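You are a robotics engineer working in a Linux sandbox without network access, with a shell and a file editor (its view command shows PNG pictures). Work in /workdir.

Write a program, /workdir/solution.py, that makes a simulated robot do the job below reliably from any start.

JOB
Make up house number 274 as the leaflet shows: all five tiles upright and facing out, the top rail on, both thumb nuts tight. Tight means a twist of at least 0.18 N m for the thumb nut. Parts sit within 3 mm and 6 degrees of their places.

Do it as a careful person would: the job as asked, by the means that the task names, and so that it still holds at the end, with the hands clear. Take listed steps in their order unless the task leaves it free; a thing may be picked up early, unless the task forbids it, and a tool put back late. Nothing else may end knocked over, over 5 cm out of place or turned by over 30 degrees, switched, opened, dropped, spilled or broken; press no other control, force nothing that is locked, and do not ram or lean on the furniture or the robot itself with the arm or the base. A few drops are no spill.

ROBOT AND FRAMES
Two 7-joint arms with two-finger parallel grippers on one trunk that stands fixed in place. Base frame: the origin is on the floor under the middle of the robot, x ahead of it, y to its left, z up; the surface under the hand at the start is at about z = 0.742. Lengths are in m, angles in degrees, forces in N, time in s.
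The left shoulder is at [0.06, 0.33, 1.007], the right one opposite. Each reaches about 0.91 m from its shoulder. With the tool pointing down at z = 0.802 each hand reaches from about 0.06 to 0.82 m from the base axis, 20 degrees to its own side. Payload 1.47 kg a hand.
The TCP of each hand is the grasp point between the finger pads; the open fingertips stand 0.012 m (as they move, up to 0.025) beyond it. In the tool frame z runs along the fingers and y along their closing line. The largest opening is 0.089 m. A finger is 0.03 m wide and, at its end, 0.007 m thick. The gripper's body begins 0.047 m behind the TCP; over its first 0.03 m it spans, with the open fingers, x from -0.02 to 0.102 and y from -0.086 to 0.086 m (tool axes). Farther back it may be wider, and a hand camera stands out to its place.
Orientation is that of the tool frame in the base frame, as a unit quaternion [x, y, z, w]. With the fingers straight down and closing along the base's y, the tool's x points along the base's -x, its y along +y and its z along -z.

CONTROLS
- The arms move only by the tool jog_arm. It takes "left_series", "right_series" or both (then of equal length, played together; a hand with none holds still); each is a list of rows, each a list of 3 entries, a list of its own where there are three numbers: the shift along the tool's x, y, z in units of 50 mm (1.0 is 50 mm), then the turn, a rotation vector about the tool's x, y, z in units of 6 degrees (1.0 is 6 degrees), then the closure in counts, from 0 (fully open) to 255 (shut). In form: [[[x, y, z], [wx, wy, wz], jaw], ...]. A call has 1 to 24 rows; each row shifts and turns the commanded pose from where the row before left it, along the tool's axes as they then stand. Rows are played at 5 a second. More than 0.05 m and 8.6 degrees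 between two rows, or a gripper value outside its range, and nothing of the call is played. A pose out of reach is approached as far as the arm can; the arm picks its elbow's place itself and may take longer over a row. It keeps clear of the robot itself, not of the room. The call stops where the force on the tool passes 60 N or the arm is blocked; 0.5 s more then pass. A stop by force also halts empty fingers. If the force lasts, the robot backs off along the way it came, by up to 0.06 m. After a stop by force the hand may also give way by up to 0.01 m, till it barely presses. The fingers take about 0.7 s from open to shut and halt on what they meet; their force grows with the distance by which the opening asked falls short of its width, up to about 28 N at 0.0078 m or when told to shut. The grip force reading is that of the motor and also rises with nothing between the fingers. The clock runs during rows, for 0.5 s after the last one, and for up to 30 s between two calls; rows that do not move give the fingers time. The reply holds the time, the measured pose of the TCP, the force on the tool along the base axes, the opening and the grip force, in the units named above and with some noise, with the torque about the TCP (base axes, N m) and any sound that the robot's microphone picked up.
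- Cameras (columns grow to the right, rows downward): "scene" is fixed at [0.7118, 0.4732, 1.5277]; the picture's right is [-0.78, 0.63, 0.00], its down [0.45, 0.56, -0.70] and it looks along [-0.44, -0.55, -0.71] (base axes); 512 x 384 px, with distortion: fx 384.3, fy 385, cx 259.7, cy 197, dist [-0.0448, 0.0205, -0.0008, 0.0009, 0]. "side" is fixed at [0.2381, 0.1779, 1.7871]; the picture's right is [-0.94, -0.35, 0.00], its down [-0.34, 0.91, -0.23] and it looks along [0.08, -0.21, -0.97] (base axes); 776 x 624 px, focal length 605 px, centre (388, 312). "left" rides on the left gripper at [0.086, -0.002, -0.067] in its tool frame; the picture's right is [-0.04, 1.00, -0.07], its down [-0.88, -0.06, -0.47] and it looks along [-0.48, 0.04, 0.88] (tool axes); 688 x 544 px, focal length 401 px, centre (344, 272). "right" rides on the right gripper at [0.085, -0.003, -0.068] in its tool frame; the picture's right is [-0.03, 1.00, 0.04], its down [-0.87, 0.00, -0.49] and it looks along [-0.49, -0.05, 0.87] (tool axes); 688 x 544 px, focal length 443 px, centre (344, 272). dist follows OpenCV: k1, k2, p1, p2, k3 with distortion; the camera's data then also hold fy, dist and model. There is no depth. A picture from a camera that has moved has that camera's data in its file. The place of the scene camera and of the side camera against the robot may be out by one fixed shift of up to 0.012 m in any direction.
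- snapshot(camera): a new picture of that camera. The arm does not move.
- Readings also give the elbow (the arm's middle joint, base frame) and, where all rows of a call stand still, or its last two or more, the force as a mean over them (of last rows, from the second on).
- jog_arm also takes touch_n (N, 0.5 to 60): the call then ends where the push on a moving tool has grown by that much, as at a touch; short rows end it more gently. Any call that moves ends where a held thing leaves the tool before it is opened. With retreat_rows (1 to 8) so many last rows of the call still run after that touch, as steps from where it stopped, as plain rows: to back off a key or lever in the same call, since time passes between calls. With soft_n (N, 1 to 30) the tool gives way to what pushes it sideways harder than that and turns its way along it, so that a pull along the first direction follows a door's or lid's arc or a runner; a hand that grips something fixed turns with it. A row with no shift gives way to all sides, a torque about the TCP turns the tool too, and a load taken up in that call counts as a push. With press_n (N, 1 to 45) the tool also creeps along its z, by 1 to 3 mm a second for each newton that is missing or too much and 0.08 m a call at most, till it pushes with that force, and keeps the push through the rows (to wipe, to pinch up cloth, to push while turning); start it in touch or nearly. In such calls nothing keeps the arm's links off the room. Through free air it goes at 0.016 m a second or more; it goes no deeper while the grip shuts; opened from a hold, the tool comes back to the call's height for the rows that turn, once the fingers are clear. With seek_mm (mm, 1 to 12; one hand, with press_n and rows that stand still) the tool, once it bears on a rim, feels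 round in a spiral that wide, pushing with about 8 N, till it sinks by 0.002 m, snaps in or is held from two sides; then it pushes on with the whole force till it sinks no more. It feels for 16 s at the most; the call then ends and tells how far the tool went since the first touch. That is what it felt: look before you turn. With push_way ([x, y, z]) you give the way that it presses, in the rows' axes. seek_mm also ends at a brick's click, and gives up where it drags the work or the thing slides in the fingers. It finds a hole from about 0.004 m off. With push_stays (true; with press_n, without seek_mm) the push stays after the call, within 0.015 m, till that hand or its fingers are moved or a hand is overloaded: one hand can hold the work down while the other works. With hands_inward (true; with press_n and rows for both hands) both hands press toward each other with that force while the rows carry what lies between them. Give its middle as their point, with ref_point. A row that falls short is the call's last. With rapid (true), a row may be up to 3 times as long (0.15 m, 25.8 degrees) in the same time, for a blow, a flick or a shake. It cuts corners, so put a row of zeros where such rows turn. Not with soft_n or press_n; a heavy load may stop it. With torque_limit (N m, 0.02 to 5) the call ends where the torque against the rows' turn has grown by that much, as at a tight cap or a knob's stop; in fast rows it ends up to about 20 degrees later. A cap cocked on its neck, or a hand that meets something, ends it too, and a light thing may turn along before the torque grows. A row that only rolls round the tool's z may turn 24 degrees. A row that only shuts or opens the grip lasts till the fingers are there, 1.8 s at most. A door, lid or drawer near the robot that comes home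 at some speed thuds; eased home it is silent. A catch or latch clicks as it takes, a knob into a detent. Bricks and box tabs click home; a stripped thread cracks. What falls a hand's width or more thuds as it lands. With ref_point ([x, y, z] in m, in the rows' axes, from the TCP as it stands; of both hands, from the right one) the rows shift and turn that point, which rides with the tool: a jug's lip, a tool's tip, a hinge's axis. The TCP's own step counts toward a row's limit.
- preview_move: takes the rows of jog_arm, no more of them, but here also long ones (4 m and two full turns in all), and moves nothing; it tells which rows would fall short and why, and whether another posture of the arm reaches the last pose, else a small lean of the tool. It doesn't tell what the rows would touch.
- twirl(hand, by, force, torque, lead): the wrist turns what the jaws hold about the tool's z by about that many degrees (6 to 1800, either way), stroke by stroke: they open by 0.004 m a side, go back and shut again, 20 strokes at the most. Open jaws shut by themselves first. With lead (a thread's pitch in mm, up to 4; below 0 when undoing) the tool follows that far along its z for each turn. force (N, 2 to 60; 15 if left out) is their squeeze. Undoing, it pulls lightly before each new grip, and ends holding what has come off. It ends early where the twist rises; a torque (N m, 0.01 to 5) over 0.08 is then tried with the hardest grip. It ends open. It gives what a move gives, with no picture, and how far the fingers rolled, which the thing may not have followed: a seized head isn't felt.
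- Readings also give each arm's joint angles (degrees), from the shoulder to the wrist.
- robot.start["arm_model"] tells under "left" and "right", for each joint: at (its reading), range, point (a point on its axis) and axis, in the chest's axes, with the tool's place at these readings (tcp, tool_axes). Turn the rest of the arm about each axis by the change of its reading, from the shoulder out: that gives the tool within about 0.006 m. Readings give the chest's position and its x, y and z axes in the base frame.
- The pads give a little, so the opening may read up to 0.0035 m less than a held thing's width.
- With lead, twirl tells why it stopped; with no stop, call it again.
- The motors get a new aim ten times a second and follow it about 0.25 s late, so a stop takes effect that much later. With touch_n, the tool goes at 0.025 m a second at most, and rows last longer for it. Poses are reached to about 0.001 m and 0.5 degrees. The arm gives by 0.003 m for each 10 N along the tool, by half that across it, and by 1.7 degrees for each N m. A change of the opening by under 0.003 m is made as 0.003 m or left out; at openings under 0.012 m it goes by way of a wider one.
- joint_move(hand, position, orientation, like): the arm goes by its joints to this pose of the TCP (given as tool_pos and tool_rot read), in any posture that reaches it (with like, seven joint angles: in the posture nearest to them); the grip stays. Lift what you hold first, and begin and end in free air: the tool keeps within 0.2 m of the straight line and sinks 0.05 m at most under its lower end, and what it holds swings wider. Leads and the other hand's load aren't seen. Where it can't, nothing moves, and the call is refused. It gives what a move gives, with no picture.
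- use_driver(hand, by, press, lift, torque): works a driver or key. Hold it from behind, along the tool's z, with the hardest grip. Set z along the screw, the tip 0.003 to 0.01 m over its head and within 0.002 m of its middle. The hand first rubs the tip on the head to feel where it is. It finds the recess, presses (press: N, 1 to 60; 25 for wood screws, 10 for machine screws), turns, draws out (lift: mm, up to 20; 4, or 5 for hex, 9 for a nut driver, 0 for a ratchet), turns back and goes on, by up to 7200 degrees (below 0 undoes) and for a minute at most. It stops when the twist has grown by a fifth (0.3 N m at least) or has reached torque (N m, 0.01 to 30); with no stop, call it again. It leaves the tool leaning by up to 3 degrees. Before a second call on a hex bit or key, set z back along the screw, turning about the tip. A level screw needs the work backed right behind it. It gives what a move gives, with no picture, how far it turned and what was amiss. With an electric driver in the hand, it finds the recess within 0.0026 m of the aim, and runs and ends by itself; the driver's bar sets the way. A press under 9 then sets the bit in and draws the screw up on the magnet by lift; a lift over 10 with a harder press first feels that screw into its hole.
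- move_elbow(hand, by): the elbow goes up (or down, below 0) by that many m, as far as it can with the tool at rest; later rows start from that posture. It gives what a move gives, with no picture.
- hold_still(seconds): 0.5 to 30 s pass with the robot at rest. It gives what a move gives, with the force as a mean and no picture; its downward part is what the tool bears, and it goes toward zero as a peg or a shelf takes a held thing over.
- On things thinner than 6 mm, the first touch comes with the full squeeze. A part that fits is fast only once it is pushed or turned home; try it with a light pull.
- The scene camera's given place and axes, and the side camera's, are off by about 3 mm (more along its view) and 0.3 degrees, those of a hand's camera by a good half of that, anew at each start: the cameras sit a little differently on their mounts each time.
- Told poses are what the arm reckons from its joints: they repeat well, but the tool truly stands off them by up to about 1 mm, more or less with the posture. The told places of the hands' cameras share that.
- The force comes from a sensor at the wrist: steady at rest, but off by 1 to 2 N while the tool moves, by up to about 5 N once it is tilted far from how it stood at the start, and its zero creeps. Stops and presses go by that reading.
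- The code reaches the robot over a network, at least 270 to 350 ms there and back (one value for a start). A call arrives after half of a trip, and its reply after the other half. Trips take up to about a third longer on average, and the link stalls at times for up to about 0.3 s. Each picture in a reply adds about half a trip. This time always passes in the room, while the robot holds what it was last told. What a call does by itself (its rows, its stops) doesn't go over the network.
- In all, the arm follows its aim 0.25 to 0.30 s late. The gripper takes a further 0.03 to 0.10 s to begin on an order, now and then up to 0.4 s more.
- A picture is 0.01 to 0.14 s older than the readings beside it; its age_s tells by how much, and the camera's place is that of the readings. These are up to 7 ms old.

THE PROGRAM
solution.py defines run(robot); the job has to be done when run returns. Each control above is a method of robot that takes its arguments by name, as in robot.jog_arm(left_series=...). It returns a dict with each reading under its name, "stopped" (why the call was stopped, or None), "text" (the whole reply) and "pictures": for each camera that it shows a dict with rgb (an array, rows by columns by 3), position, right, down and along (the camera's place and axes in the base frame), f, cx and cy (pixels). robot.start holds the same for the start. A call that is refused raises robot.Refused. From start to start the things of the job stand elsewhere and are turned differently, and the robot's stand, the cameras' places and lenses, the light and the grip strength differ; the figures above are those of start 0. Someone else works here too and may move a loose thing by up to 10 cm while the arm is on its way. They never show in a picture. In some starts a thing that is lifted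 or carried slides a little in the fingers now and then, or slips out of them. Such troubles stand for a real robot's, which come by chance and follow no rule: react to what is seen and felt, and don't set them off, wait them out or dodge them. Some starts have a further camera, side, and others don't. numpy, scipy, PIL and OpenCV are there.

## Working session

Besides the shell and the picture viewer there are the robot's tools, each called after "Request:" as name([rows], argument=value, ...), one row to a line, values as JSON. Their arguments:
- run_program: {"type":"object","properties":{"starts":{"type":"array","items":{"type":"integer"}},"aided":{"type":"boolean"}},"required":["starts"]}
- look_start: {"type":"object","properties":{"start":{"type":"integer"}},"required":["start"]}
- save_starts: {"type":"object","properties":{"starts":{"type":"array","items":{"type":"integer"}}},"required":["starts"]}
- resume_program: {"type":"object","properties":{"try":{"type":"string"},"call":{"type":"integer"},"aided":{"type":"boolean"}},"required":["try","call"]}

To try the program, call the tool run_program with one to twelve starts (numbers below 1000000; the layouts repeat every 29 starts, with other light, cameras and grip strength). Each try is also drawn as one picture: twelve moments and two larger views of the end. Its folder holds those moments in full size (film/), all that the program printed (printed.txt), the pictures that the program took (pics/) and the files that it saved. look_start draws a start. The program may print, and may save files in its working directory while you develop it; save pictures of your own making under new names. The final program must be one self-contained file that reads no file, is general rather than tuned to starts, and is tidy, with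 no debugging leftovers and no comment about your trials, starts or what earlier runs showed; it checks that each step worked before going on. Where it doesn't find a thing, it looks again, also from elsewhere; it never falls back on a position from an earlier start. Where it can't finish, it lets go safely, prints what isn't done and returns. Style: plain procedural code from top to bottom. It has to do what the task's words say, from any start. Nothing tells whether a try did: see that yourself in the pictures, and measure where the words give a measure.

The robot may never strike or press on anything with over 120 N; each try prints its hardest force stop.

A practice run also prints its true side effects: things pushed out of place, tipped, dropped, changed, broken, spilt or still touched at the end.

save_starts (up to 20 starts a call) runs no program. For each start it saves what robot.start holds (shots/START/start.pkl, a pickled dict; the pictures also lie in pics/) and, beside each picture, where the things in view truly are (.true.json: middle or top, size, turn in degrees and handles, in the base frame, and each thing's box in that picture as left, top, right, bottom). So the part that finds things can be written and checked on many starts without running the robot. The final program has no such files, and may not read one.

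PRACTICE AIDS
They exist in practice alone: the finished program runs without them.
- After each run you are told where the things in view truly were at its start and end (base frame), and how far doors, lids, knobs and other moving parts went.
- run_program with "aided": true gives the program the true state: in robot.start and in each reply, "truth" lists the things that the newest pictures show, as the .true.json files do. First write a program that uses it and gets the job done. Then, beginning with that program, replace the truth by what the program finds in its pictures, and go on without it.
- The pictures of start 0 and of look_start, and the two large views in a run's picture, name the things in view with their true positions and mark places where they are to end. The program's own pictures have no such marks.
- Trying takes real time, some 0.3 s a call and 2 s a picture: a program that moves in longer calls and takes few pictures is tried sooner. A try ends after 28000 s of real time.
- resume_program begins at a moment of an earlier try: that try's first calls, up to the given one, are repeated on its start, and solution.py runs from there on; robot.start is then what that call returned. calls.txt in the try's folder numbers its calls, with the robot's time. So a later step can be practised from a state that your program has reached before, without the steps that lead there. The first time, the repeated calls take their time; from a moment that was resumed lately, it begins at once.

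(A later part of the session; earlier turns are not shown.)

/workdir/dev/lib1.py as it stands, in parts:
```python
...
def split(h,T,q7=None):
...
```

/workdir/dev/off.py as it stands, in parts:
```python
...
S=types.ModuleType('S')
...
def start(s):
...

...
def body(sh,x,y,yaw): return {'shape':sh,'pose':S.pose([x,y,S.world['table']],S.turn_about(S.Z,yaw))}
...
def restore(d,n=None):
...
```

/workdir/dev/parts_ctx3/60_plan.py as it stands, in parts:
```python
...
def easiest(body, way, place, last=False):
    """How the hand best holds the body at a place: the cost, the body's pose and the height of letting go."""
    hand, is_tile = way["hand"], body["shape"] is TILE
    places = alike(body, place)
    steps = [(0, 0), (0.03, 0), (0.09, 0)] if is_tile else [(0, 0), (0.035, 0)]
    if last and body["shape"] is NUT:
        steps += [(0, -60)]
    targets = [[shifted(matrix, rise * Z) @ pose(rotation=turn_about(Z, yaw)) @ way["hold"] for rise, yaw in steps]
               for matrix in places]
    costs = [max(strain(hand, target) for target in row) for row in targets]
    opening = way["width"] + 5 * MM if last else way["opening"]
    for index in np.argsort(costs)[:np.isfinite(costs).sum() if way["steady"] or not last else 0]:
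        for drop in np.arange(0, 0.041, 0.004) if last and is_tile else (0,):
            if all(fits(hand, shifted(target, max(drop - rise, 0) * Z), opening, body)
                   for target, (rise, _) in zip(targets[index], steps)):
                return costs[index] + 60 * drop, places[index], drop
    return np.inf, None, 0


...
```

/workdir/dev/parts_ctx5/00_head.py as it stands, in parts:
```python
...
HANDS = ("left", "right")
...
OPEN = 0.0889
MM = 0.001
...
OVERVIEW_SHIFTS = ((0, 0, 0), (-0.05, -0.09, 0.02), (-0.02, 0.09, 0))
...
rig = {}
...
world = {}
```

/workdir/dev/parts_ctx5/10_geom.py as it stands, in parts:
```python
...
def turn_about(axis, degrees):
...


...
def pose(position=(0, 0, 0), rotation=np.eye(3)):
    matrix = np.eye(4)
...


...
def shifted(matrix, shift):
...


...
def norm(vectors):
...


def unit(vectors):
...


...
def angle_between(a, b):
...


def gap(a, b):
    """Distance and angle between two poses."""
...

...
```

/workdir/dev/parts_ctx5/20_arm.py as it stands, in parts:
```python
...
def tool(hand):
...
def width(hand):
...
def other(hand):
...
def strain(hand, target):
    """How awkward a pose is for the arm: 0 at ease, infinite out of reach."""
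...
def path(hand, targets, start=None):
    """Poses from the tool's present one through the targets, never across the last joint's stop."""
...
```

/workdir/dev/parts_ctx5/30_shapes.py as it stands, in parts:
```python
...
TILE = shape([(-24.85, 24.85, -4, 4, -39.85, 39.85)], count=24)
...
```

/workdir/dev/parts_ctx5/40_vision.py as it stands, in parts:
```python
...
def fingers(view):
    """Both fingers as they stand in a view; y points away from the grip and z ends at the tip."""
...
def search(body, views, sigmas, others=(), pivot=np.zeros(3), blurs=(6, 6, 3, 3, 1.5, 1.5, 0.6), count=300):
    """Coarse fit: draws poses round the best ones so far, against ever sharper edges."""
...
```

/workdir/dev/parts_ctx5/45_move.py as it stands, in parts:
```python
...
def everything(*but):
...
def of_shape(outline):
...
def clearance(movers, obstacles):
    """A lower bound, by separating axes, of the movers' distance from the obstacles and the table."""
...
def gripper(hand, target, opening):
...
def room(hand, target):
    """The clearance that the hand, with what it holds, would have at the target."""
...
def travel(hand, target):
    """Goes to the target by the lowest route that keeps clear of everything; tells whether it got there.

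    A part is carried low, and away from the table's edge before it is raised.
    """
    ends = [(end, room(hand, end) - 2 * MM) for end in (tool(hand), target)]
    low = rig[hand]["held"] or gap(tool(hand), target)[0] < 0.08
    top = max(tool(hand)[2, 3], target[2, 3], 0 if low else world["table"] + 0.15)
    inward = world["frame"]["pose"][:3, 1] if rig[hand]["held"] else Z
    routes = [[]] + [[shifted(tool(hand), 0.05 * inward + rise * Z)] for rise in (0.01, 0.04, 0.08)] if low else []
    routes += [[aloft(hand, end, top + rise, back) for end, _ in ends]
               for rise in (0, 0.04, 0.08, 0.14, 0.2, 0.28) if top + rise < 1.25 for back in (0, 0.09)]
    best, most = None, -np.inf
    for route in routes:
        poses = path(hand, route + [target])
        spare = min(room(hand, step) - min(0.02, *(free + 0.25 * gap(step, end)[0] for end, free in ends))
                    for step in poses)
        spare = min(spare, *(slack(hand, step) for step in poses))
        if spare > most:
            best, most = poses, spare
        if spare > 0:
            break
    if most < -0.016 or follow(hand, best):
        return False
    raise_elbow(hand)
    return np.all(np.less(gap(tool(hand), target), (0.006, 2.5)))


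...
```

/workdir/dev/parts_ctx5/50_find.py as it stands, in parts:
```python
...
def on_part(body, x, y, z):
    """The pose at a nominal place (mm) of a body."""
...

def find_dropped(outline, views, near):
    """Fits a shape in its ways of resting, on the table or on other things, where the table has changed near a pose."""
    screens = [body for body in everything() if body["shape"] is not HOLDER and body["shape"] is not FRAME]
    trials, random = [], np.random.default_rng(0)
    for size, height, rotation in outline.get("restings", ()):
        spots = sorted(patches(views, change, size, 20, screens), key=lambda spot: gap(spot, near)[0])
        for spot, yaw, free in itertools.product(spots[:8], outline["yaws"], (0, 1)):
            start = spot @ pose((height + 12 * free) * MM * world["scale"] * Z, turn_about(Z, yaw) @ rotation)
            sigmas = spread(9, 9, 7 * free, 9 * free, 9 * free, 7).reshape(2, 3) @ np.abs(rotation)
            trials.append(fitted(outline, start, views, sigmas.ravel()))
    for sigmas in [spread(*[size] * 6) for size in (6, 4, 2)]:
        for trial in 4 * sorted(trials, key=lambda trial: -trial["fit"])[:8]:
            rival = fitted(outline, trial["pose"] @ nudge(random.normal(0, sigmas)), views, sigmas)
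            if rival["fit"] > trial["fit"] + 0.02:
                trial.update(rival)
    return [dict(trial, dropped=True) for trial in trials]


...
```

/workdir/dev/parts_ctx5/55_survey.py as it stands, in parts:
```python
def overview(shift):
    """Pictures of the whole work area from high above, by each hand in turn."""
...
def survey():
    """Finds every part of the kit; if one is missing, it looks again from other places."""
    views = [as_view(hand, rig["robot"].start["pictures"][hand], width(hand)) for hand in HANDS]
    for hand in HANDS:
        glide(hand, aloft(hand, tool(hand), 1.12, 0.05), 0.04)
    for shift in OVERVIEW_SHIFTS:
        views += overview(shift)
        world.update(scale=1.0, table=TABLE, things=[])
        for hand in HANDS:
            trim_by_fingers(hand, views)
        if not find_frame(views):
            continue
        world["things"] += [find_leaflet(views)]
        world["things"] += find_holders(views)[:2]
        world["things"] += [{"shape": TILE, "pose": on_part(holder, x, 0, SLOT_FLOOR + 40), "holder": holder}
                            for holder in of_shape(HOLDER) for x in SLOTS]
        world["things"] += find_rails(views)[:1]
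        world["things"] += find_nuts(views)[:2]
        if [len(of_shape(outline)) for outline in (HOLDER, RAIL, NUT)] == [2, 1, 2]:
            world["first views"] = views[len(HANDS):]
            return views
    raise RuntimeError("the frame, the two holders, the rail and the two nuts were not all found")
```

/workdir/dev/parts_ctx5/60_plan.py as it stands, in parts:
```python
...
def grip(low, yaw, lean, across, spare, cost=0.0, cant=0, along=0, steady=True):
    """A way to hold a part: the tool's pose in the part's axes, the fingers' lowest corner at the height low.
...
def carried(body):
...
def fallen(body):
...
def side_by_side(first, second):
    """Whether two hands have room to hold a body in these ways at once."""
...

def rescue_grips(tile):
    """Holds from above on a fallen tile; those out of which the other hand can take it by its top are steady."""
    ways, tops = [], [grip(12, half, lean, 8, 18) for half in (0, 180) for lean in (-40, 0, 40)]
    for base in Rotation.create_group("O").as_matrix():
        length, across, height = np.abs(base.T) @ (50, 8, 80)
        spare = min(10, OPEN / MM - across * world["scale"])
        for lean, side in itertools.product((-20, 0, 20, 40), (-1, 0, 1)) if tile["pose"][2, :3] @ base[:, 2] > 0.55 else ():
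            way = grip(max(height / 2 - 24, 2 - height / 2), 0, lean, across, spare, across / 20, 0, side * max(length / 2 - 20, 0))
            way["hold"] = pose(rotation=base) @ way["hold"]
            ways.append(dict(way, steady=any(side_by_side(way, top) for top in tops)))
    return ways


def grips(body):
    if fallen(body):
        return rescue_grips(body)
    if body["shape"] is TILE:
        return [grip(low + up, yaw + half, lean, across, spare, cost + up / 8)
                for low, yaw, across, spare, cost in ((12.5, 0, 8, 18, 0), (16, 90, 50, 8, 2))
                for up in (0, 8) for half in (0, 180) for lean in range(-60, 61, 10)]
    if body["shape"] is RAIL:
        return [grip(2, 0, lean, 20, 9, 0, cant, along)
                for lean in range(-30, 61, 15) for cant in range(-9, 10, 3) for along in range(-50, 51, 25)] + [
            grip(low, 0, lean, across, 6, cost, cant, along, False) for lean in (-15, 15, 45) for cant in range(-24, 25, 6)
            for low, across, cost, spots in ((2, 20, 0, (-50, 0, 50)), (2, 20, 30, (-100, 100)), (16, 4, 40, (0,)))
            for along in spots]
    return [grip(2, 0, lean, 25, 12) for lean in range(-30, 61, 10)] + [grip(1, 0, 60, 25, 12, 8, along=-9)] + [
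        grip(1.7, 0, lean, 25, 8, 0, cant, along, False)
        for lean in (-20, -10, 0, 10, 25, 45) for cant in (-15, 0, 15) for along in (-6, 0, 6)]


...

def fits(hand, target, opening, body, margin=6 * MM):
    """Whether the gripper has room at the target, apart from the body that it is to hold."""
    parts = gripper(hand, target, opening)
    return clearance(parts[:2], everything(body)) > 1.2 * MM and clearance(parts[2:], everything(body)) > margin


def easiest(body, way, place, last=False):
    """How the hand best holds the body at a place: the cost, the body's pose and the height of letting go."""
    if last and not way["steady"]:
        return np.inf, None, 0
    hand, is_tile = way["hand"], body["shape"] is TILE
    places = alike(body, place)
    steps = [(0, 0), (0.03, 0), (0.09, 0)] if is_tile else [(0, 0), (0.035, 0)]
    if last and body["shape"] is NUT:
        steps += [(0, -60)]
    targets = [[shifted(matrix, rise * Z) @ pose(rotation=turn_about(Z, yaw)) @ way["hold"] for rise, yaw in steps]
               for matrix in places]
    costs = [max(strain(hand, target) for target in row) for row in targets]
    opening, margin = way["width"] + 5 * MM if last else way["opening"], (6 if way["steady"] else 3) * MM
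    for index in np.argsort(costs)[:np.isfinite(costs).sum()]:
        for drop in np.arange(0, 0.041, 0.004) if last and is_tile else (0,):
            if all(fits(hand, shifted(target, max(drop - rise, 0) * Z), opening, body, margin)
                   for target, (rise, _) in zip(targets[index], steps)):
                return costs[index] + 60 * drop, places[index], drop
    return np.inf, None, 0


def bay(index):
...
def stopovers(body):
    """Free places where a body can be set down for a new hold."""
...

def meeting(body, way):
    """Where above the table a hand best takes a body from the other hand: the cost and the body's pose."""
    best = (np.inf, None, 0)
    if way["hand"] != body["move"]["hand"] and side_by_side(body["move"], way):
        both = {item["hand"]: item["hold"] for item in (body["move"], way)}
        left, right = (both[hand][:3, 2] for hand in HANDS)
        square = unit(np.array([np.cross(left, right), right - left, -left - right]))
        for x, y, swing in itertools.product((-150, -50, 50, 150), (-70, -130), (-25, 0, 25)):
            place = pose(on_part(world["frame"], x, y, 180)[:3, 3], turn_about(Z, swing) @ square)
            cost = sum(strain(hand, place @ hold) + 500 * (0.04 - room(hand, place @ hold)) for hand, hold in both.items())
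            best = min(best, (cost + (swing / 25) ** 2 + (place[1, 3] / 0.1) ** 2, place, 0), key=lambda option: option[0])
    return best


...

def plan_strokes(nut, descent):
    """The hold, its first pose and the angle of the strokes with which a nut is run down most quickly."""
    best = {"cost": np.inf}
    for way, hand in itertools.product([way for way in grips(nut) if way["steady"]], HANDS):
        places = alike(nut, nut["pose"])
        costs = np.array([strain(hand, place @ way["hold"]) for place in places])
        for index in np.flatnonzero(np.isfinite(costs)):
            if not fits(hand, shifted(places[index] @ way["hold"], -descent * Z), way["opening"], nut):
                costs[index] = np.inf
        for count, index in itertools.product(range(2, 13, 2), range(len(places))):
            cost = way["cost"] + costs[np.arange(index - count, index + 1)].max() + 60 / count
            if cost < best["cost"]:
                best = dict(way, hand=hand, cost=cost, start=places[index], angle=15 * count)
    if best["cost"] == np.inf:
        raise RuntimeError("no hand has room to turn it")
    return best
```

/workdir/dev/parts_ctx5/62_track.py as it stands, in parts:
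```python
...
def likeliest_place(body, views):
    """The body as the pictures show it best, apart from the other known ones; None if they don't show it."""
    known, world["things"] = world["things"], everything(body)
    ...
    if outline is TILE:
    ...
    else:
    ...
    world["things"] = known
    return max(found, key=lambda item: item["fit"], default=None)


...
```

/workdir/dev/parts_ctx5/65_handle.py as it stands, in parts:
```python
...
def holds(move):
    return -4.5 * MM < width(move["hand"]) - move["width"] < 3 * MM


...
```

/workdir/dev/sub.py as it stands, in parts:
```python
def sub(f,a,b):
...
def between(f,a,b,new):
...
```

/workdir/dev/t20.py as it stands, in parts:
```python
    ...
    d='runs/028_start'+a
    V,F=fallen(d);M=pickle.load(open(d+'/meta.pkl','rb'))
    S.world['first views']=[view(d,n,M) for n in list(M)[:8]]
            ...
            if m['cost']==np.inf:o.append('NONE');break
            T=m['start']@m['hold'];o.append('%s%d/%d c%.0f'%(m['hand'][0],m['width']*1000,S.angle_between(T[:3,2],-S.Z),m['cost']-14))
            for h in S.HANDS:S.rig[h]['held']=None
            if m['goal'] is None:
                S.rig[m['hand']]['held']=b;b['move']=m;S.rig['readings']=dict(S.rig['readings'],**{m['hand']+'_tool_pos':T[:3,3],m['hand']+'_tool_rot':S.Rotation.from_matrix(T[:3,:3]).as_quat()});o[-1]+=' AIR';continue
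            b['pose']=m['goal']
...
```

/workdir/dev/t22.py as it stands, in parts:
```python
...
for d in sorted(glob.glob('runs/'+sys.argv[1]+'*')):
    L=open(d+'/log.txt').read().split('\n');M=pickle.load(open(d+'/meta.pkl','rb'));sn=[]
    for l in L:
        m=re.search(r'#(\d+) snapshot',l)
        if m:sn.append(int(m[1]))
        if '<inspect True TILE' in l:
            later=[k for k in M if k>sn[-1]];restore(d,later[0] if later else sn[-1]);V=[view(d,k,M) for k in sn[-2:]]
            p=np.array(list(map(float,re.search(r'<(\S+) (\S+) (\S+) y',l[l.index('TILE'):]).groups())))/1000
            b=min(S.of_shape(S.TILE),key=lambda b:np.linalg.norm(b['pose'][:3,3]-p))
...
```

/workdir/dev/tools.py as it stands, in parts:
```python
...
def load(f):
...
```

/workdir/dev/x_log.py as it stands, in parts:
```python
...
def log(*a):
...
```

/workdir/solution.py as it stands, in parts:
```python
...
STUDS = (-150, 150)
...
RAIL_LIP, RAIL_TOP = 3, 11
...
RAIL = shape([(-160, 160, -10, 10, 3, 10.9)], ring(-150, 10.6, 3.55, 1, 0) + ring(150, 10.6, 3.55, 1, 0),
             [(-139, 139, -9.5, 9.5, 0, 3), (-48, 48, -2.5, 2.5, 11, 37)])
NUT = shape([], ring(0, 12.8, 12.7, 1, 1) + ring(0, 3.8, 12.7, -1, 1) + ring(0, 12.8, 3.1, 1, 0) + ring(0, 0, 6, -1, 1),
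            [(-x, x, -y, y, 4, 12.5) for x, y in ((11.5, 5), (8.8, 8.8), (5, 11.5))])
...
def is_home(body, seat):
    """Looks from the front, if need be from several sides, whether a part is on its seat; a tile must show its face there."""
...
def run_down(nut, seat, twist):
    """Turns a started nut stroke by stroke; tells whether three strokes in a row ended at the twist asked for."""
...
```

```bash
cd /workdir && cat dev/sub.py && python3 - <<'E'
import sys;sys.path.insert(0,'dev')
from sub import sub,between
sub('45','''    ends = [(end, room(hand, end) - 2 * MM) for end in (tool(hand), target)]
''','''    ends = [(end, min(room(hand, end) - 2 * MM, 0.65 * room(hand, end))) for end in (tool(hand), target)]
''')
sub('45','''        if spare > most:
            best, most = poses, spare
''','''        if spare > min(most + 1.5 * MM, 0):
            best, most = poses, spare
''')
between('60','def rescue_grips','def grips','''def rescue_grips(tile):
    """Holds from above on a fallen tile."""
    ways = []
    for base in [base for base in Rotation.create_group("O").as_matrix() if tile["pose"][2, :3] @ base[:, 2] > 0.55]:
        length, across, height = np.abs(base.T) @ (50, 8, 80)
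        spare = min(10, OPEN / MM - across * world["scale"])
        for lean, side, depth in itertools.product((-20, 0, 20, 40), (-1, 0, 1), (6, 14) if height < 10 else (12, 20)):
            way = grip(height / 2 - depth, 0, lean, across, spare, across / 20 + 20 / depth, 0, side * max(length / 2 - 20, 0))
            ways.append(dict(way, hold=pose(rotation=base) @ way["hold"], steady=False))
    return ways


''')
between('60','def fits','def easiest','''def fits(way, target, opening, body):
    """Whether the gripper, open and shut, has room at the target, apart from the body that it is to hold."""
    parts, shut = gripper(way["hand"], target, opening), fingers({"tool": target, "opening": way["width"]})
    return (clearance(parts[:2] + shut, everything(body)) > 1.2 * MM
            and clearance(parts[2:], everything(body)) > (6 if way["steady"] else 3) * MM)


''')
sub('60','''    opening, margin = way["width"] + 5 * MM if last else way["opening"], (6 if way["steady"] else 3) * MM
''','''    opening = way["width"] + 5 * MM if last else way["opening"]
''')
sub('60','fits(hand, shifted(target, max(drop - rise, 0) * Z), opening, body, margin)','fits(way, shifted(target, max(drop - rise, 0) * Z), opening, body)')
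sub('60','''            if not fits(hand, shifted(places[index] @ way["hold"], -descent * Z), way["opening"], nut):''','''            if not fits(dict(way, hand=hand), shifted(places[index] @ way["hold"], -descent * Z), way["opening"], nut):''')
between('60','def meeting','def plan_strokes','''def meeting(giving, taking):
    """Where above the table a body best passes from one hand's hold to the other's: the cost and the body's pose."""
    best = (np.inf, None, 0)
    if giving["hand"] != taking["hand"] and side_by_side(giving, taking):
        both = {way["hand"]: way["hold"] for way in (giving, taking)}
        left, right = (both[hand][:3, 2] for hand in HANDS)
        square = unit(np.array([np.cross(left, right), right - left, -left - right]))
        for x, y, swing in itertools.product((-150, -50, 50, 150), (-70, -130), (-25, 0, 25)):
            place = pose(on_part(world["frame"], x, y, 180)[:3, 3], turn_about(Z, swing) @ square)
            cost = sum(strain(hand, place @ hold) for hand, hold in both.items()) + (swing / 25) ** 2 + (place[1, 3] / 0.1) ** 2
            if cost < best[0]:
                cost += sum(500 * (0.04 - room(hand, place @ hold)) for hand, hold in both.items())
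                best = min(best, (cost, place, 0), key=lambda option: option[0])
    return best


def handing(way):
    """What it costs to pass a tile from this hold to the other hand, which takes it by its top."""
    tops = [grip(12, half, lean, 8, 18) for half in (0, 180) for lean in (-40, 0, 40)]
    tops += [grip(16, yaw, 0, 50, 8, 4) for yaw in (90, 270)]
    return min(top["cost"] + meeting(way, dict(top, hand=other(way["hand"])))[0] for top in tops), None, 0


def plan(body, goal):
    """The first of the moves, each in one hold, that take a body to its goal most easily.

    A fallen tile is to be passed to the other hand, so its last move has no goal.
    """
    ways = [dict(way, hand=hand) for way in grips(body) for hand in HANDS]
    tolls = np.array([way["cost"] + 5 * body.get("failed", []).count(index) + 14 for index, way in enumerate(ways)])
    table = [[meeting(body["move"], way) if carried(body) else easiest(body, way, body["pose"]) for way in ways],
             [handing(way) if fallen(body) else easiest(body, way, goal, True) for way in ways]]
    if min(toll + start[0] + end[0] for toll, start, end in zip(tolls, *table)) > (45 if fallen(body) else 28):
        table += [[easiest(body, way, place) for way in ways] for place in stopovers(body)]
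    costs = np.array([[entry[0] for entry in row] for row in table])
    legs = costs[:, None] + costs + tolls
    totals = legs[0, 1:] + shortest_path(legs.min(2), indices=1)[1:, None]
    stop, index = np.unravel_index(totals.argmin(), totals.shape)
    _, end, drop = table[stop + 1][index]
    return dict(ways[index], index=index, cost=totals.min(), start=table[0][index][1], goal=end, drop=drop, last=stop == 0)


''')
sub('65','''    return -4.5 * MM < width(move["hand"]) - move["width"] < 3 * MM
''','''    return -4.5 * MM < width(move["hand"]) - move["width"] < (3 if move["width"] > 0.01 else 2) * MM
''')
sub('62','''    return max(found, key=lambda item: item["fit"], default=None)
''','''    return max(found, key=lambda item: likelihood(item, body["pose"]), default=None)
''')
sub('62','''    for shift in OVERVIEW_SHIFTS:
        views = overview(shift)
''','''    last = body["pose"]
    for shift in OVERVIEW_SHIFTS:
        views, body["pose"] = overview(shift), last
''')
sub('50','''def find_dropped(''','''def likelihood(body, near):
    return body["fit"] - 0.3 * gap(body["pose"], near)[0]


def find_dropped(''')
sub('50','''sorted(trials, key=lambda trial: -trial["fit"])[:8]''','''sorted(trials, key=lambda trial: -likelihood(trial, near))[:8]''')
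E
grep -h "width=0.00[34]" runs/027*/log.txt | head -1 | cut -c1-150; grep -h -A22 ">take RAIL.*width=0.00[34]" runs/027*/log.txt | grep "jog_arm" | tail -3 | cut -c1-120
cat > dev/t23.py <<'E'
"planner on the fallen tiles of an injected run"
from off import *
import re
cv2.setNumThreads(1)
for d in sorted(glob.glob('runs/'+sys.argv[1]+'*')):
    L=open(d+'/log.txt').read().split('\n');M=pickle.load(open(d+'/meta.pkl','rb'));sn=[]
    for l in L:
        m=re.search(r'#(\d+) snapshot',l)
        if m:sn.append(int(m[1]))
        if '<inspect True TILE' in l:
            later=[k for k in M if k>sn[-1]];restore(d,later[0] if later else sn[-1])
            p=np.array(list(map(float,re.search(r'<(\S+) (\S+) (\S+) y',l[l.index('TILE'):]).groups())))/1000
            b=min(S.of_shape(S.TILE),key=lambda b:np.linalg.norm(b['pose'][:3,3]-p));P=b['pose']
            if not S.fallen(b):continue
            o=[];t0=time.time();goal=S.bay({'sprig':0,'2':1,'4':3}[b['face']])
            for _ in range(5):
                m=S.plan(b,goal)
                if m['cost']==np.inf:o.append('NONE');break
                T=m['start']@m['hold'];o.append('%s%d/%d c%.0f'%(m['hand'][0],m['width']*1000,S.angle_between(T[:3,2],-S.Z),m['cost']-14))
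                for h in S.HANDS:S.rig[h]['held']=None
                if m['goal'] is None:
                    S.rig[m['hand']]['held']=b;b['move']=m;S.rig['readings']=dict(S.rig['readings'],**{m['hand']+'_tool_pos':T[:3,3],m['hand']+'_tool_rot':S.Rotation.from_matrix(T[:3,:3]).as_quat()});o[-1]+=' AIR';continue
                b['pose']=m['goal']
                if m['last']:break
            print(d[5:],sn[-1],'t%d z%d'%(S.angle_between(P[:3,2],S.Z),(P[2,3]-S.world['table'])*1000),'up%.1f'%-P[2,1],' > '.join(o),'[%ds]'%(time.time()-t0),flush=True)
E
(timeout 550 python3 dev/t23.py 030 &  timeout 550 python3 dev/t20.py 3 10 16 4 26 22 > /tmp/t20.txt; wait; cat /tmp/t20.txt)
```

```text
def sub(f,a,b):
    import glob
    f=glob.glob('/workdir/parts/%s*.py'%f)[0]
    s=open(f).read(); assert s.count(a)==1,(f,a,s.count(a)); open(f,'w').write(s.replace(a,b))

def between(f,a,b,new):
    import glob
    f=glob.glob('/workdir/parts/%s*.py'%f)[0];s=open(f).read();i=s.index(a);j=s.index(b,i) if b else len(s)
    open(f,'w').write(s[:i]+new+s[j:])
 <plan {hold=<0.9 -2.5 44.3 y1.6 t16.1@158> width=0.003753 opening=0.009753 steady=False cost=75.81 hand=right index=561 start=<610.6 -50.6 743.4 y-49
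   #162 jog_arm {right_series=1} <610.1 -51.0 788.5 y-48.2 t16.1@108> w9.9 F [0.4, -0.7, -0.5] T [0.12, 0.05, 0.02] q [3
  #163 jog_arm {right_series=2} <610.2 -51.0 788.9 y-48.1 t16.1@108> w3.6 F [0.5, -0.7, 0.6] T [0.11, 0.03, 0.03] q [3, 
  #164 jog_arm {right_series=4} <609.7 -50.6 823.8 y-48.2 t16.1@109> w3.6 F [0.6, -0.7, -1.8] T [0.11, 0.1, 0.02] q [3, 
030_start11 74 t89 z4 up-1.0 l48/0 c6 AIR > r7/45 c1 [4s]
030_start11 257 t89 z10 up-1.0 r77/15 c13 AIR > l48/55 c4 [4s]
030_start11 338 t179 z61 up-0.0 r7/39 c6 AIR > l7/55 c2 [2s]
030_start20 152 t89 z5 up1.0 r46/20 c12 AIR > l7/52 c8 [3s]
030_start23 271 t89 z4 up1.0 r46/0 c13 AIR > l7/45 c21 > r7/9 c1 [8s]
030_start25 70 t80 z11 up1.0 r52/9 c7 AIR > l8/45 c1 [4s]
030_start25 166 t107 z17 up-1.0 l52/2 c4 AIR > r8/54 c1 [4s]
030_start25 250 t89 z16 up-1.0 r52/0 c7 AIR > l8/45 c3 [4s]
030_start6 180 t90 z47 up0.0 r8/0 c2 AIR > l8/40 c1 [3s]
030_start7 97 t90 z20 up-0.8 r86/16 c12 AIR > l54/54 c5 [5s]
030_start7 252 t89 z10 up1.0 l86/7 c38 > r86/0 c12 AIR > l54/45 c17 > r8/9 c1 [12s]
3 TILE t90 z5 up-1.0 l76/0 c11 AIR > r48/55 c3 [3s]
3 TILE t79 z23 up1.0 r48/9 c7 AIR > l7/35 c1 [3s]
3 NUT t0 z0 up-0.0 l24/0 c0 [1s]
10 TILE t83 z5 up1.0 l79/6 c11 AIR > r49/45 c17 > l7/19 c1 [7s]
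10 TILE t0 z60 up0.0 r49/29 c4 [0s]
10 TILE t82 z6 up1.0 l49/7 c6 AIR > r7/45 c15 > l7/19 c1 [7s]
10 TILE t89 z3 up1.0 r79/20 c32 > r49/20 c8 AIR > l7/54 c2 [7s]
16 TILE t89 z4 up-1.0 r48/1 c6 AIR > l7/45 c2 [3s]
16 TILE t89 z3 up-1.0 r48/0 c6 AIR > l7/45 c2 [3s]
16 NUT t107 z22 up1.0 NONE [6s]
16 NUT t89 z-4 up-1.0 NONE [7s]
4 TILE t89 z3 up1.0 r82/1 c16 AIR > l51/40 c8 [3s]
4 TILE t89 z25 up-0.0 r8/0 c2 AIR > l8/35 c3 [2s]
4 TILE t90 z4 up1.0 l51/19 c6 AIR > r8/53 c2 [3s]
4 TILE t89 z3 up1.0 l82/0 c14 AIR > r51/40 c5 [3s]
26 TILE t0 z39 up-0.0 l7/10 c1 [0s]
26 TILE t72 z17 up0.9 r48/18 c8 AIR > l7/45 c4 [3s]
26 NUT t2 z11 up0.0 l24/58 c16 [8s]
22 TILE t0 z50 up0.0 r8/10 c1 [0s]
22 TILE t72 z16 up-1.0 l53/17 c4 AIR > r8/45 c1 [3s]
22 TILE t82 z12 up-1.0 r53/8 c6 AIR > l8/45 c2 [3s]
```

```bash
cd /workdir && cat > dev/x_inj2.py <<'E'
_SEED = 1
_STEPS = [("s0", "fit_tile", 0, 0), ("s4", "fit_tile", 4, 1), ("2", "fit_tile", 1, 0), ("7", "fit_tile", 2, 0), ("4", "fit_tile", 3, 0), ("rail", "fit_rail", 0, 1), ("n0", "fit_nut", 0, 1), ("n1", "fit_nut", 1, 1), ("chk", "_check", 0, 0)]
_call3 = call
def call(control, **k):
    r = _call3(control, **k)
    if control == "snapshot" and "truth" in r:
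        t = r["truth"]; t = t["things"] if isinstance(t, dict) else t
        rig["truth"] = t
        log("TRUTH", "; ".join("%s %s y%s" % (x["name"], x.get("centre"), x.get("yaw")) for x in t if "nut" in x["name"] or "rail" in x["name"]))
    return r
def _check(i):
    for nut in of_shape(NUT):
        if nut["pose"][2, 3] < world["table"] + 0.08: continue
        seat = min((on_part(of_shape(RAIL)[0], x, 0, RAIL_TOP) for x in STUDS), key=lambda end: gap(end, nut["pose"])[0])
        out = []
        for k in range(2):
            is_home(nut, seat)
            out += [(x.get("centre"), x.get("yaw")) for x in rig["truth"] if "nut" in x["name"] and norm(np.array(x["centre"]) - seat[:3, 3]) < .03]
            if k == 0: out.append(run_down(nut, seat, 0.18))
        print("recheck", out)
E
bash dev/build.sh && (timeout 300 python3 dev/mock2.py 1 3 4 | tail -6) && bash dev/build.sh dev/x_log.py dev/x_slip.py dev/x_inj.py dev/x_inj2.py && grep -c while solution.py; python3 -c "import ast;ast.parse(open('solution.py').read())"; python3 -c "
import pickle;t=pickle.load(open('runs/028_start3/truth.pkl','rb'));print(str(t)[:400])"; grep -n truth dev/x_drop.py;  python3 dev/t21.py 030
```

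```text
Done: the five tiles and the rail are in place, and both nuts are tight.
{'set_tile': 7, 'is_home': 8, 'show': 4, 'set_rail': 1, 'set_aside': 1, 'set_on_table': 1, 'set_nut': 4, 'run_down': 2, 'clear_away': 1}
Done: the five tiles and the rail are in place, and both nuts are tight.
{'set_tile': 14, 'is_home': 16, 'show': 4, 'set_rail': 2, 'set_aside': 3, 'set_on_table': 1, 'set_nut': 6, 'run_down': 4, 'clear_away': 2}
Done: the five tiles and the rail are in place, and both nuts are tight.
{'set_tile': 19, 'is_home': 24, 'show': 4, 'set_rail': 3, 'set_aside': 3, 'set_on_table': 1, 'set_nut': 8, 'run_down': 6, 'clear_away': 3}
0
{8: [{'name': 'sprig tile', 'centre': [0.31, 0.165, 0.778], 'size': [0.048, 0.008, 0.077], 'yaw': 134.0, 'tilt': 0, 'foot_top_z': [0.74, 0.816]}, {'name': 'number two tile', 'centre': [0.451, 0.013, 0.778], 'size': [0.048, 0.008, 0.077], 'yaw': 133.0, 'tilt': 0, 'foot_top_z': [0.74, 0.816]}, {'name': 'number seven tile', 'centre': [0.61, -0.205, 0.778], 'size': [0.048, 0.008, 0.077], 'yaw': 135.0,
1:_truth = {}
7:        _truth[_n[0]] = r.get("truth"); pickle.dump(_truth, open("truth.pkl", "wb"))
030_start11 T#45:30/+0 T#117:31/+0 T#138:34/+0 T#179:35/+0 T#203:32/+1 T#230:32/+1 T#267:34/+40
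030_start20 T#42:35/+0 T#80:34/+0 T#103:33/+0 T#125:11/+0 T#192:28/+0 T#219:11/+5 T#256:10/+0
030_start23 T#45:32/+0 T#84:32/+0 T#104:30/+0 T#129:32/+0 T#195:32/+5 T#217:34/+0 T#240:36/+0 T#308:15/+6
030_start25 T#39:16/+40 T#113:34/+40 T#137:11/+0 T#203:9/+0 T#222:11/+0
030_start6 T#45:12/+0 T#130:31/+0 T#151:13/+0 T#256:29/+0 T#278:36/+40 T#322:36/+40
030_start7 T#67:15/+40 T#108:30/+0 T#130:32/+0 T#168:28/+0 T#200:29/+0 T#222:12/+0
```

Request:
run_program(starts=[6,7,11,16,22,25], aided=true)

```text
start 6: the program ran to its end; ended at 1274 s after 500 calls; force stops 0; side effects: none; picture: runs/031_start6/film.png
truly, at the start (base frame, m): sprig tile middle [0.38, 0.252, 0.779], turned 100.0 degrees; number two tile middle [0.426, -0.327, 0.779], turned -78.0 degrees; number seven tile middle [0.41, -0.254, 0.779], turned 102.0 degrees; number four tile middle [0.392, 0.179, 0.779], turned 100.0 degrees; sprig tile middle [0.417, 0.033, 0.779], turned -80.0 degrees; top rail middle [0.496, -0.032, 0.749], turned -81.0 degrees; thumb nut middle [0.573, 0.22, 0.737], turned 74.0 degrees; thumb nut middle [0.524, -0.306, 0.737], turned 10.0 degrees; number one tile middle [0.395, -0.182, 0.779], turned -78.0 degrees; sign frame middle [0.608, -0.079, 0.799], turned -87.0 degrees; slotted holder middle [0.418, -0.291, 0.741], turned -78.0 degrees; number nine tile middle [0.405, 0.106, 0.779], turned -80.0 degrees; number five tile middle [0.442, -0.399, 0.779], turned -78.0 degrees; slotted holder middle [0.399, 0.143, 0.741], turned -80.0 degrees
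truly, at the end (base frame, m): sprig tile middle [0.615, -0.194, 0.796], turned 93.0 degrees; number two tile middle [0.605, -0.02, 0.796], turned -87.0 degrees; number seven tile middle [0.608, -0.078, 0.796], turned -87.0 degrees; number four tile middle [0.611, -0.135, 0.796], turned -87.0 degrees; sprig tile middle [0.601, 0.037, 0.796], turned -87.0 degrees; top rail middle [0.607, -0.079, 0.853], turned -87.0 degrees; thumb nut middle [0.599, 0.076, 0.853], turned -127.0 degrees; thumb nut middle [0.36, 0.01, 0.743], turned -87.0 degrees; number five tile middle [0.442, -0.399, 0.779], turned -78.0 degrees; corner piece middle [0.421, -0.612, 0.736], turned -105.0 degrees; slotted holder middle [0.418, -0.291, 0.741], turned -78.0 degrees
s0 ok
s4 ok
2 ok
7 ok
4 ok
rail ok
n0 ok
n1 FAILED no hand can take it to its place
recheck [([0.599, 0.076, 0.853], -127.0), True, ([0.599, 0.076, 0.853], -127.0)]
chk ok

start 7: the program ran to its end; ended at 1510 s after 585 calls; force stops 0; side effects: none; picture: runs/031_start7/film.png
truly, at the start (base frame, m): sprig tile middle [0.438, 0.09, 0.798], turned 87.0 degrees; number two tile middle [0.438, -0.36, 0.798], turned 99.0 degrees; number seven tile middle [0.428, -0.282, 0.798], turned 97.0 degrees; number four tile middle [0.43, -0.066, 0.798], turned -92.0 degrees; sprig tile middle [0.441, 0.168, 0.798], turned -94.0 degrees; top rail middle [0.516, -0.144, 0.768], turned 95.0 degrees; thumb nut middle [0.365, 0.249, 0.755], turned -38.0 degrees; thumb nut middle [0.594, -0.38, 0.755], turned 129.0 degrees; number one tile middle [0.418, -0.205, 0.798], turned -83.0 degrees; number nine tile middle [0.434, 0.012, 0.798], turned -93.0 degrees; sign frame middle [0.605, -0.104, 0.82],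 turned -92.0 degrees; slotted holder middle [0.433, -0.321, 0.759], turned -83.0 degrees; slotted holder middle [0.436, 0.051, 0.759], turned -93.0 degrees; number five tile middle [0.448, -0.437, 0.798], turned -83.0 degrees
truly, at the end (base frame, m): sprig tile middle [0.54, -0.01, 0.752], turned 179.0 degrees; number two tile middle [0.606, -0.045, 0.817], turned -92.0 degrees; number seven tile middle [0.605, -0.104, 0.817], turned -92.0 degrees; number four tile middle [0.603, -0.165, 0.817], turned -92.0 degrees; sprig tile middle [0.608, 0.018, 0.817], turned -92.0 degrees; top rail middle [0.604, -0.104, 0.876], turned 88.0 degrees; thumb nut middle [0.61, 0.058, 0.876], turned -25.0 degrees; thumb nut middle [0.601, -0.267, 0.876], turned -138.0 degrees; number five tile middle [0.448, -0.437, 0.798], turned -83.0 degrees; slotted holder middle [0.433, -0.321, 0.759], turned -83.0 degrees; corner piece middle [0.442, -0.666, 0.753], turned -105.0 degrees; number one tile middle [0.418, -0.205, 0.798], turned -83.0 degrees
s0 ok
s4 FAILED no hand can take it to its place
2 ok
7 ok
4 ok
rail ok
n0 FAILED it is not to be seen anywhere
n1 ok
recheck [([0.601, -0.267, 0.876], -132.0), True, ([0.601, -0.267, 0.876], -138.0)]
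recheck [([0.61, 0.058, 0.876], -24.0), True, ([0.61, 0.058, 0.876], -25.0)]
chk ok

start 11: the program did not end by itself; ended at 5562 s after 1784 calls; force stops 0; side effects: sign nut2 is still touched; sign holder2 hangs over the edge; picture: runs/031_start11/film.png
truly, at the start (base frame, m): sprig tile middle [0.323, 0.02, 0.787], turned 91.0 degrees; number two tile middle [0.32, 0.23, 0.787], turned 91.0 degrees; number seven tile middle [0.278, -0.244, 0.787], turned 90.0 degrees; number four tile middle [0.279, -0.174, 0.787], turned 89.0 degrees; sprig tile middle [0.321, 0.16, 0.787], turned 91.0 degrees; top rail middle [0.383, -0.121, 0.76], turned 81.0 degrees; thumb nut middle [0.445, 0.225, 0.748], turned -28.0 degrees; thumb nut middle [0.423, -0.191, 0.748], turned 173.0 degrees; sign frame middle [0.513, -0.069, 0.807], turned -94.0 degrees; number nine tile middle [0.322, 0.09, 0.787], turned -89.0 degrees; number one tile middle [0.279, -0.103, 0.787], turned -90.0 degrees; slotted holder middle [0.322, 0.125, 0.752], turned -89.0 degrees; slotted holder middle [0.278, -0.209, 0.752], turned -90.0 degrees; number five tile middle [0.278, -0.314, 0.787], turned -90.0 degrees; leaflet middle [0.753, -0.157, 0.871], turned -93.0 degrees
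truly, at the end (base frame, m): sprig tile middle [0.52, 0.04, 0.804], turned -94.0 degrees; number two tile middle [0.517, -0.016, 0.804], turned -93.0 degrees; number seven tile middle [0.514, -0.068, 0.804], turned -93.0 degrees; number four tile middle [0.51, -0.123, 0.804], turned -94.0 degrees; sprig tile middle [0.506, -0.179, 0.804], turned -94.0 degrees; top rail middle [0.513, -0.07, 0.858], turned 86.0 degrees; thumb nut middle [0.411, -0.009, 0.748], turned 5.0 degrees; thumb nut middle [0.462, -0.018, 0.95], turned 85.0 degrees; sign frame middle [0.513, -0.069, 0.807], turned -94.0 degrees; number nine tile middle [0.326, 0.103, 0.788], turned -89.0 degrees; slotted holder middle [0.321, 0.136, 0.752], turned -89.0 degrees; number one tile middle [0.207, -0.088, 0.787], turned -76.0 degrees; leaflet middle [0.753, -0.157, 0.871], turned -93.0 degrees; slotted holder middle [0.239, -0.19, 0.752], turned -76.0 degrees; number five tile middle [0.266, -0.292, 0.787], turned -75.0 degrees
s0 ok
s4 ok
2 ok
7 ok
4 ok
rail FAILED it is not to be seen anywhere

start 16: the program ran to its end; ended at 1077 s after 425 calls; force stops 0; side effects: none; picture: runs/031_start16/film.png
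truly, at the start (base frame, m): sprig tile middle [0.378, 0.132, 0.791], turned -92.0 degrees; number two tile middle [0.382, -0.312, 0.791], turned 96.0 degrees; number seven tile middle [0.376, -0.242, 0.791], turned 96.0 degrees; number four tile middle [0.376, 0.062, 0.791], turned -92.0 degrees; sprig tile middle [0.371, -0.079, 0.791], turned 87.0 degrees; top rail middle [0.496, -0.005, 0.763], turned 83.0 degrees; thumb nut middle [0.521, 0.253, 0.751], turned -121.0 degrees; thumb nut middle [0.588, -0.338, 0.751], turned 6.0 degrees; number one tile middle [0.369, -0.172, 0.791], turned -84.0 degrees; number nine tile middle [0.373, -0.009, 0.791], turned -92.0 degrees; sign frame middle [0.602, -0.087, 0.81], turned -88.0 degrees; slotted holder middle [0.379, -0.277, 0.755], turned -84.0 degrees; slotted holder middle [0.374, 0.027, 0.755], turned -92.0 degrees; number five tile middle [0.389, -0.382, 0.791], turned -84.0 degrees
truly, at the end (base frame, m): sprig tile middle [0.598, 0.023, 0.807], turned -88.0 degrees; number two tile middle [0.6, -0.031, 0.807], turned -88.0 degrees; number seven tile middle [0.602, -0.087, 0.807], turned -88.0 degrees; number four tile middle [0.605, -0.142, 0.807], turned -88.0 degrees; sprig tile middle [0.606, -0.196, 0.807], turned -88.0 degrees; top rail middle [0.603, -0.087, 0.861], turned 92.0 degrees; thumb nut middle [0.517, 0.173, 0.757], turned 61.0 degrees; thumb nut middle [0.608, -0.233, 0.861], turned -119.0 degrees; number five tile middle [0.388, -0.382, 0.791], turned -85.0 degrees; slotted holder middle [0.378, -0.277, 0.755], turned -85.0 degrees; star piece middle [0.482, -0.624, 0.751], turned -58.0 degrees
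s0 ok
s4 ok
2 ok
7 ok
4 ok
rail ok
n0 FAILED no hand can take it to its place
n1 ok
recheck [([0.608, -0.233, 0.861], -119.0), True, ([0.608, -0.233, 0.861], -119.0)]
chk ok

start 22: the program ran to its end; ended at 1527 s after 585 calls; force stops 0; side effects: none; picture: runs/031_start22/film.png
truly, at the start (base frame, m): sprig tile middle [0.472, 0.243, 0.799], turned 75.0 degrees; number two tile middle [0.431, 0.094, 0.799], turned 75.0 degrees; number seven tile middle [0.428, -0.133, 0.799], turned 81.0 degrees; number four tile middle [0.492, 0.318, 0.799], turned 75.0 degrees; sprig tile middle [0.417, -0.209, 0.799], turned 81.0 degrees; top rail middle [0.531, -0.034, 0.768], turned 80.0 degrees; thumb nut middle [0.743, 0.204, 0.755], turned 164.0 degrees; thumb nut middle [0.57, -0.242, 0.755], turned 127.0 degrees; number nine tile middle [0.451, 0.169, 0.799], turned -105.0 degrees; number one tile middle [0.44, -0.056, 0.799], turned -99.0 degrees; slotted holder middle [0.462, 0.206, 0.759], turned -105.0 degrees; number five tile middle [0.406, -0.286, 0.799], turned -99.0 degrees; slotted holder middle [0.423, -0.171, 0.759], turned -99.0 degrees; sign frame middle [0.65, -0.039, 0.82], turned -97.0 degrees
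truly, at the end (base frame, m): sprig tile middle [0.663, 0.08, 0.817], turned -96.0 degrees; number two tile middle [0.657, 0.02, 0.817], turned -96.0 degrees; number seven tile middle [0.649, -0.038, 0.817], turned -96.0 degrees; number four tile middle [0.643, -0.099, 0.817], turned -96.0 degrees; sprig tile middle [0.636, -0.159, 0.817], turned -97.0 degrees; top rail middle [0.65, -0.039, 0.876], turned -97.0 degrees; thumb nut middle [0.668, 0.121, 0.876], turned 37.0 degrees; thumb nut middle [0.632, -0.199, 0.876], turned -156.0 degrees; corner piece middle [0.382, -0.593, 0.754], turned -135.0 degrees; number five tile middle [0.405, -0.286, 0.799], turned -98.0 degrees
s0 ok
s4 ok
2 ok
7 ok
4 ok
rail ok
n0 ok
n1 ok
recheck [([0.631, -0.199, 0.876], -166.0), True, ([0.631, -0.199, 0.876], -156.0)]
recheck [([0.668, 0.121, 0.876], 40.0), True, ([0.668, 0.121, 0.876], 37.0)]
chk ok

start 25: the program ran to its end; ended at 1434 s after 565 calls; force stops 0; side effects: sign nut0 on the floor; sign flower0 was dropped, not set down; picture: runs/031_start25/film.png
truly, at the start (base frame, m): sprig tile middle [0.376, -0.177, 0.797], turned 71.0 degrees; number two tile middle [0.399, 0.167, 0.797], turned -99.0 degrees; number seven tile middle [0.355, -0.249, 0.797], turned -107.0 degrees; number four tile middle [0.375, 0.018, 0.797], turned -99.0 degrees; sprig tile middle [0.411, 0.242, 0.797], turned -97.0 degrees; top rail middle [0.503, -0.009, 0.767], turned -96.0 degrees; thumb nut middle [0.519, 0.238, 0.755], turned 120.0 degrees; thumb nut middle [0.523, -0.353, 0.755], turned -137.0 degrees; number one tile middle [0.398, -0.105, 0.797], turned -107.0 degrees; number nine tile middle [0.387, 0.093, 0.797], turned -99.0 degrees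; slotted holder middle [0.366, -0.213, 0.759], turned -107.0 degrees; slotted holder middle [0.393, 0.13, 0.759], turned -99.0 degrees; number five tile middle [0.333, -0.321, 0.797], turned -107.0 degrees; sign frame middle [0.596, -0.062, 0.818], turned -97.0 degrees; leaflet middle [0.724, -0.21, 0.87], turned -104.0 degrees
truly, at the end (base frame, m): sprig tile middle [0.384, -0.172, 0.803], turned 76.0 degrees; number two tile middle [0.602, -0.004, 0.815], turned -97.0 degrees; number seven tile middle [0.595, -0.062, 0.815], turned -97.0 degrees; number four tile middle [0.588, -0.121, 0.815], turned -97.0 degrees; sprig tile middle [0.609, 0.054, 0.815], turned -97.0 degrees; top rail middle [0.596, -0.062, 0.872], turned -97.0 degrees; thumb nut middle [0.503, 1.854, 0.02], turned -39.0 degrees; thumb nut middle [0.577, -0.218, 0.872], turned -163.0 degrees; number five tile middle [0.333, -0.321, 0.797], turned -107.0 degrees; corner piece middle [0.366, -0.606, 0.754], turned -68.0 degrees; star piece middle [0.477, -0.577, 0.754], turned -58.0 degrees
s0 ok
s4 ok
2 ok
7 ok
4 ok
rail ok
n0 FAILED it is not to be seen anywhere
n1 ok
recheck [([0.577, -0.217, 0.872], -161.0), True, ([0.577, -0.218, 0.872], -163.0)]
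recheck [False]
chk ok
```

```bash
cd /workdir; dev/h.sh 031_start{6,7,16,22,25} | grep -v "^#[0-9]* TILE[274] .*homeT"; dev/h.sh 031_start11 | head -16 | cut -c1-300
```

```text
== 031_start6
#35 TILEsprig l y0 l0 w8 s47 s8 homeT(.71)
#55 TILEsprig r y0 l10 w8 deliverF#70(.69) deliverF#70(.69) FIND#96(.77)
#96 TILEsprig r y0 l90 w8
#109 TILEsprig l y-90 l40- w52 s47 s37 homeF(.61) FIND#159(.69)
#231 RAIL r y0 l0 w21 [#241 heard: thud] deliverF#242(.74) deliverF#242(.74) FIND#264(.74)
#264 RAIL r y0 l15- w21 s18 s18 s6 homeT(.47)
#298 NUT l y0 l0 w26 [#315 heard: thud] deliverF#316(.74) deliverF#316(.74) FIND#338(.74)
#338 NUT l y0 l10- w26 s6 s3 homeT(.71)
#414 NUT r y0 l0 w26 [#425 heard: thud] deliverF#426(.72) deliverF#426(.72) FIND#474(.42) homeT(.72) homeT(.72)
== 031_start7 FIND#56(.77)
#58 TILEsprig l y0 l0 w9 s50 s8 homeT(.70)
#77 TILEsprig r y0 l0 w9 deliverF#93(.60) deliverF#93(.60) FIND#119(.78)
#195 RAIL r y0 l0 w22 s7 homeT(.65)
#215 NUT l y0 l0 w27 takeF#221(.01) FIND#244(.01)
#244 NUT l y0 l10 w27 deliverF#255(.81) deliverF#255(.81) FIND#277(.81)
#277 NUT r y0 l10 w27 s12 s7 run_downF#360(.67)
#419 NUT r y0 l0 w27 [#429 ng left the tool; the commanded pose is now the measured one] deliverF#430(.81) deliverF#430(.81) FIND#450(.81)
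#450 NUT r y0 l10- w27 [#461 heard: thud|stopped in row 10 ] [#461 ng left the tool; the commanded pose is now the measured one] deliverF#461(.79) deliverF#461(.79) FIND#482(.79)
#482 NUT r y0 l10 w27 s9 s5 homeT(.81) homeT(.82) homeT(.82) homeT(.82) homeT(.81)
== 031_start16
#34 TILEsprig l y0 l0 w8 s43 s8 homeT(.77)
#56 TILEsprig r y0 l0 w8 deliverF#70(.50) deliverF#70(.50) FIND#95(.75)
#95 TILEsprig r y-90 l70- w49
#107 TILEsprig l y0 l40 w8 s44 s8 homeT(.54)
#199 RAIL r y0 l0 w19 [#209 heard: thud] deliverF#210(.65) deliverF#210(.65) FIND#231(.65)
#231 RAIL r y0 l15- w19 s18 s18 s5 homeT(.42)
#263 NUT l y0 l0 w24 [#279 heard: thud] deliverF#280(.77) deliverF#280(.77) FIND#307(.69)
#309 NUT r y0 l0 w24 deliverF#320(.75) deliverF#320(.75) FIND#341(.75)
#341 NUT r y0 l10- w24 s5 s2 homeT(.76) homeT(.76) homeT(.75)
== 031_start22
#34 TILEsprig l y0 l10 w9 s51 s8 homeT(.70)
#55 TILEsprig r y0 l0 w9 [#69 heard: thud] deliverF#70(.65) deliverF#70(.65) FIND#99(.80)
#99 TILEsprig r y180 l0- w9 s49 s9 homeT(.72)
#145 TILE7 r y0 l10- w9 [#159 ng left the tool; the commanded pose is now the measured one] deliverF#159(.72) deliverF#159(.72) FIND#186(.87)
#186 TILE7 r y0 l90- w54
#253 RAIL r y0 l15 w21 deliverF#267(.79) deliverF#267(.79) FIND#288(.79)
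#288 RAIL r y0 l15- w21 s9 homeT(.75)
#313 NUT l y0 l10 w27 deliverF#330(.74) deliverF#330(.74) FIND#358(.69)
#358 NUT l y0 l15- w27 via s-2
#377 NUT l y0 l0 w27 s6 s6 homeT(.76)
#441 NUT r y0 l10 w27 deliverF#455(.71) deliverF#455(.71) FIND#475(.71)
#475 NUT r y0 l10- w27 s5 s3 homeT(.76) homeT(.79) homeT(.80) homeT(.84) homeT(.77)
== 031_start25
#29 TILEsprig l y0 l0 w8 s48 s8 homeT(.72)
#48 TILEsprig r y0 l0 w8 [#60 heard: thud] deliverF#61(.69) deliverF#61(.69) FIND#87(.86)
#87 TILEsprig r y0 l90- w8
#97 TILEsprig l y0 l20 w8 s48 s8 homeF(.72) FIND#148(.83)
#214 RAIL r y0 l0 w21 takeF#216(.50) FIND#238(.50)
#238 RAIL r y0 l0 w21 [#250 heard: thud] deliverF#251(.73) deliverF#251(.73) FIND#272(.73)
#272 RAIL l y0 l15 w21 s6 homeT(.43)
#294 NUT l y0 l0 w26 [#305 heard: thud, thud, thud, thud] deliverF#305(.78) deliverF#305(.78)
#368 NUT r y0 l0 w26 deliverF#379(.82) deliverF#379(.82) FIND#400(.82)
#400 NUT r y0 l45 w26 via s-0
#421 NUT r y0 l10- w26 s9 s6 run_downF#469(.68) FIND#488(.68) homeT(.82) homeT(.82) homeT(.82) homeF(.14) run_downF#555(.03) homeF(.03)
== 031_start11
#35 TILEsprig l y180 l0- w8 s43 s8 homeT(.58)
#57 TILEsprig l y0 l10 w8 deliverF#71(.65) deliverF#71(.65) FIND#99(.78)
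#99 TILEsprig l y180 l10- w8 s45 s8 homeT(.61)
#121 TILE2 l y180 l20- w8 s62 SHOW#144(.73) s44 s8 homeT(.73)
#157 TILE7 r y0 l20- w8 s58 s45 s9 homeT(.75)
#185 TILE4 r y0 l20- w8 s44 s7 homeT(.65)
#209 RAIL r y0 l0 w19 deliverF#221(.77) deliverF#221(.77)
#300 NUT l y0 l0 w24 deliverF#311(.82) deliverF#311(.82) FIND#333(.82)
#333 NUT r y0 l0 w24 s5 s4 s4 SHOW#374(.59) s4 s5 s4 SHOW#405(.56) s4 s4 s4 SHOW#435(.71) s4 s4 s4 deliverF#460(.60) [#465 ng left the tool; the commanded pose is now the measured one] s2
#467 NUT r y0 l10- w24 takeF#469(.62) FIND#490(.62)
#490 NUT r y0 l10 w24 s4 s5 s4 SHOW#530(.64) [#531 heard: thud|stopped in row 13 ] [#531 ng left the tool; the commanded pose is now the measured one] deliverF#531(.64) deliverF#531(.64) FIND#559(.77)
#559 NUT l y0 l60 w24 s5 [#583 r the other arm); the commanded pose is now the measured one] s2 run_downF#594(.06) FIND#614(.06)
#614 NUT r y0 l20- w24 s4 s5 s4 SHOW#655(.70) s5 s5 s5 SHOW#686(.71) s5 s5 s4 SHOW#717(.72) s5 s4 s4 deliverF#745(.57) s-3
#752 NUT l y0 l10 w24 s4 s4 s4 SHOW#795(.61) s5 s5 s5 [#823 heard: thud|stops so far: 1|st] [#823 ng left the tool; the commanded pose is now the measured one] SHOW#823(.62) deliverF#823(.62) deliverF#823(.62) FIND#845(.62)
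#845 NUT l y0 l10- w24 s5 s4 s5 SHOW#885(.55) s5 s5 s4 SHOW#915(.53) s4 s5 s5 SHOW#944(.55) s6 s4 s5 deliverF#971(.81) s0
```

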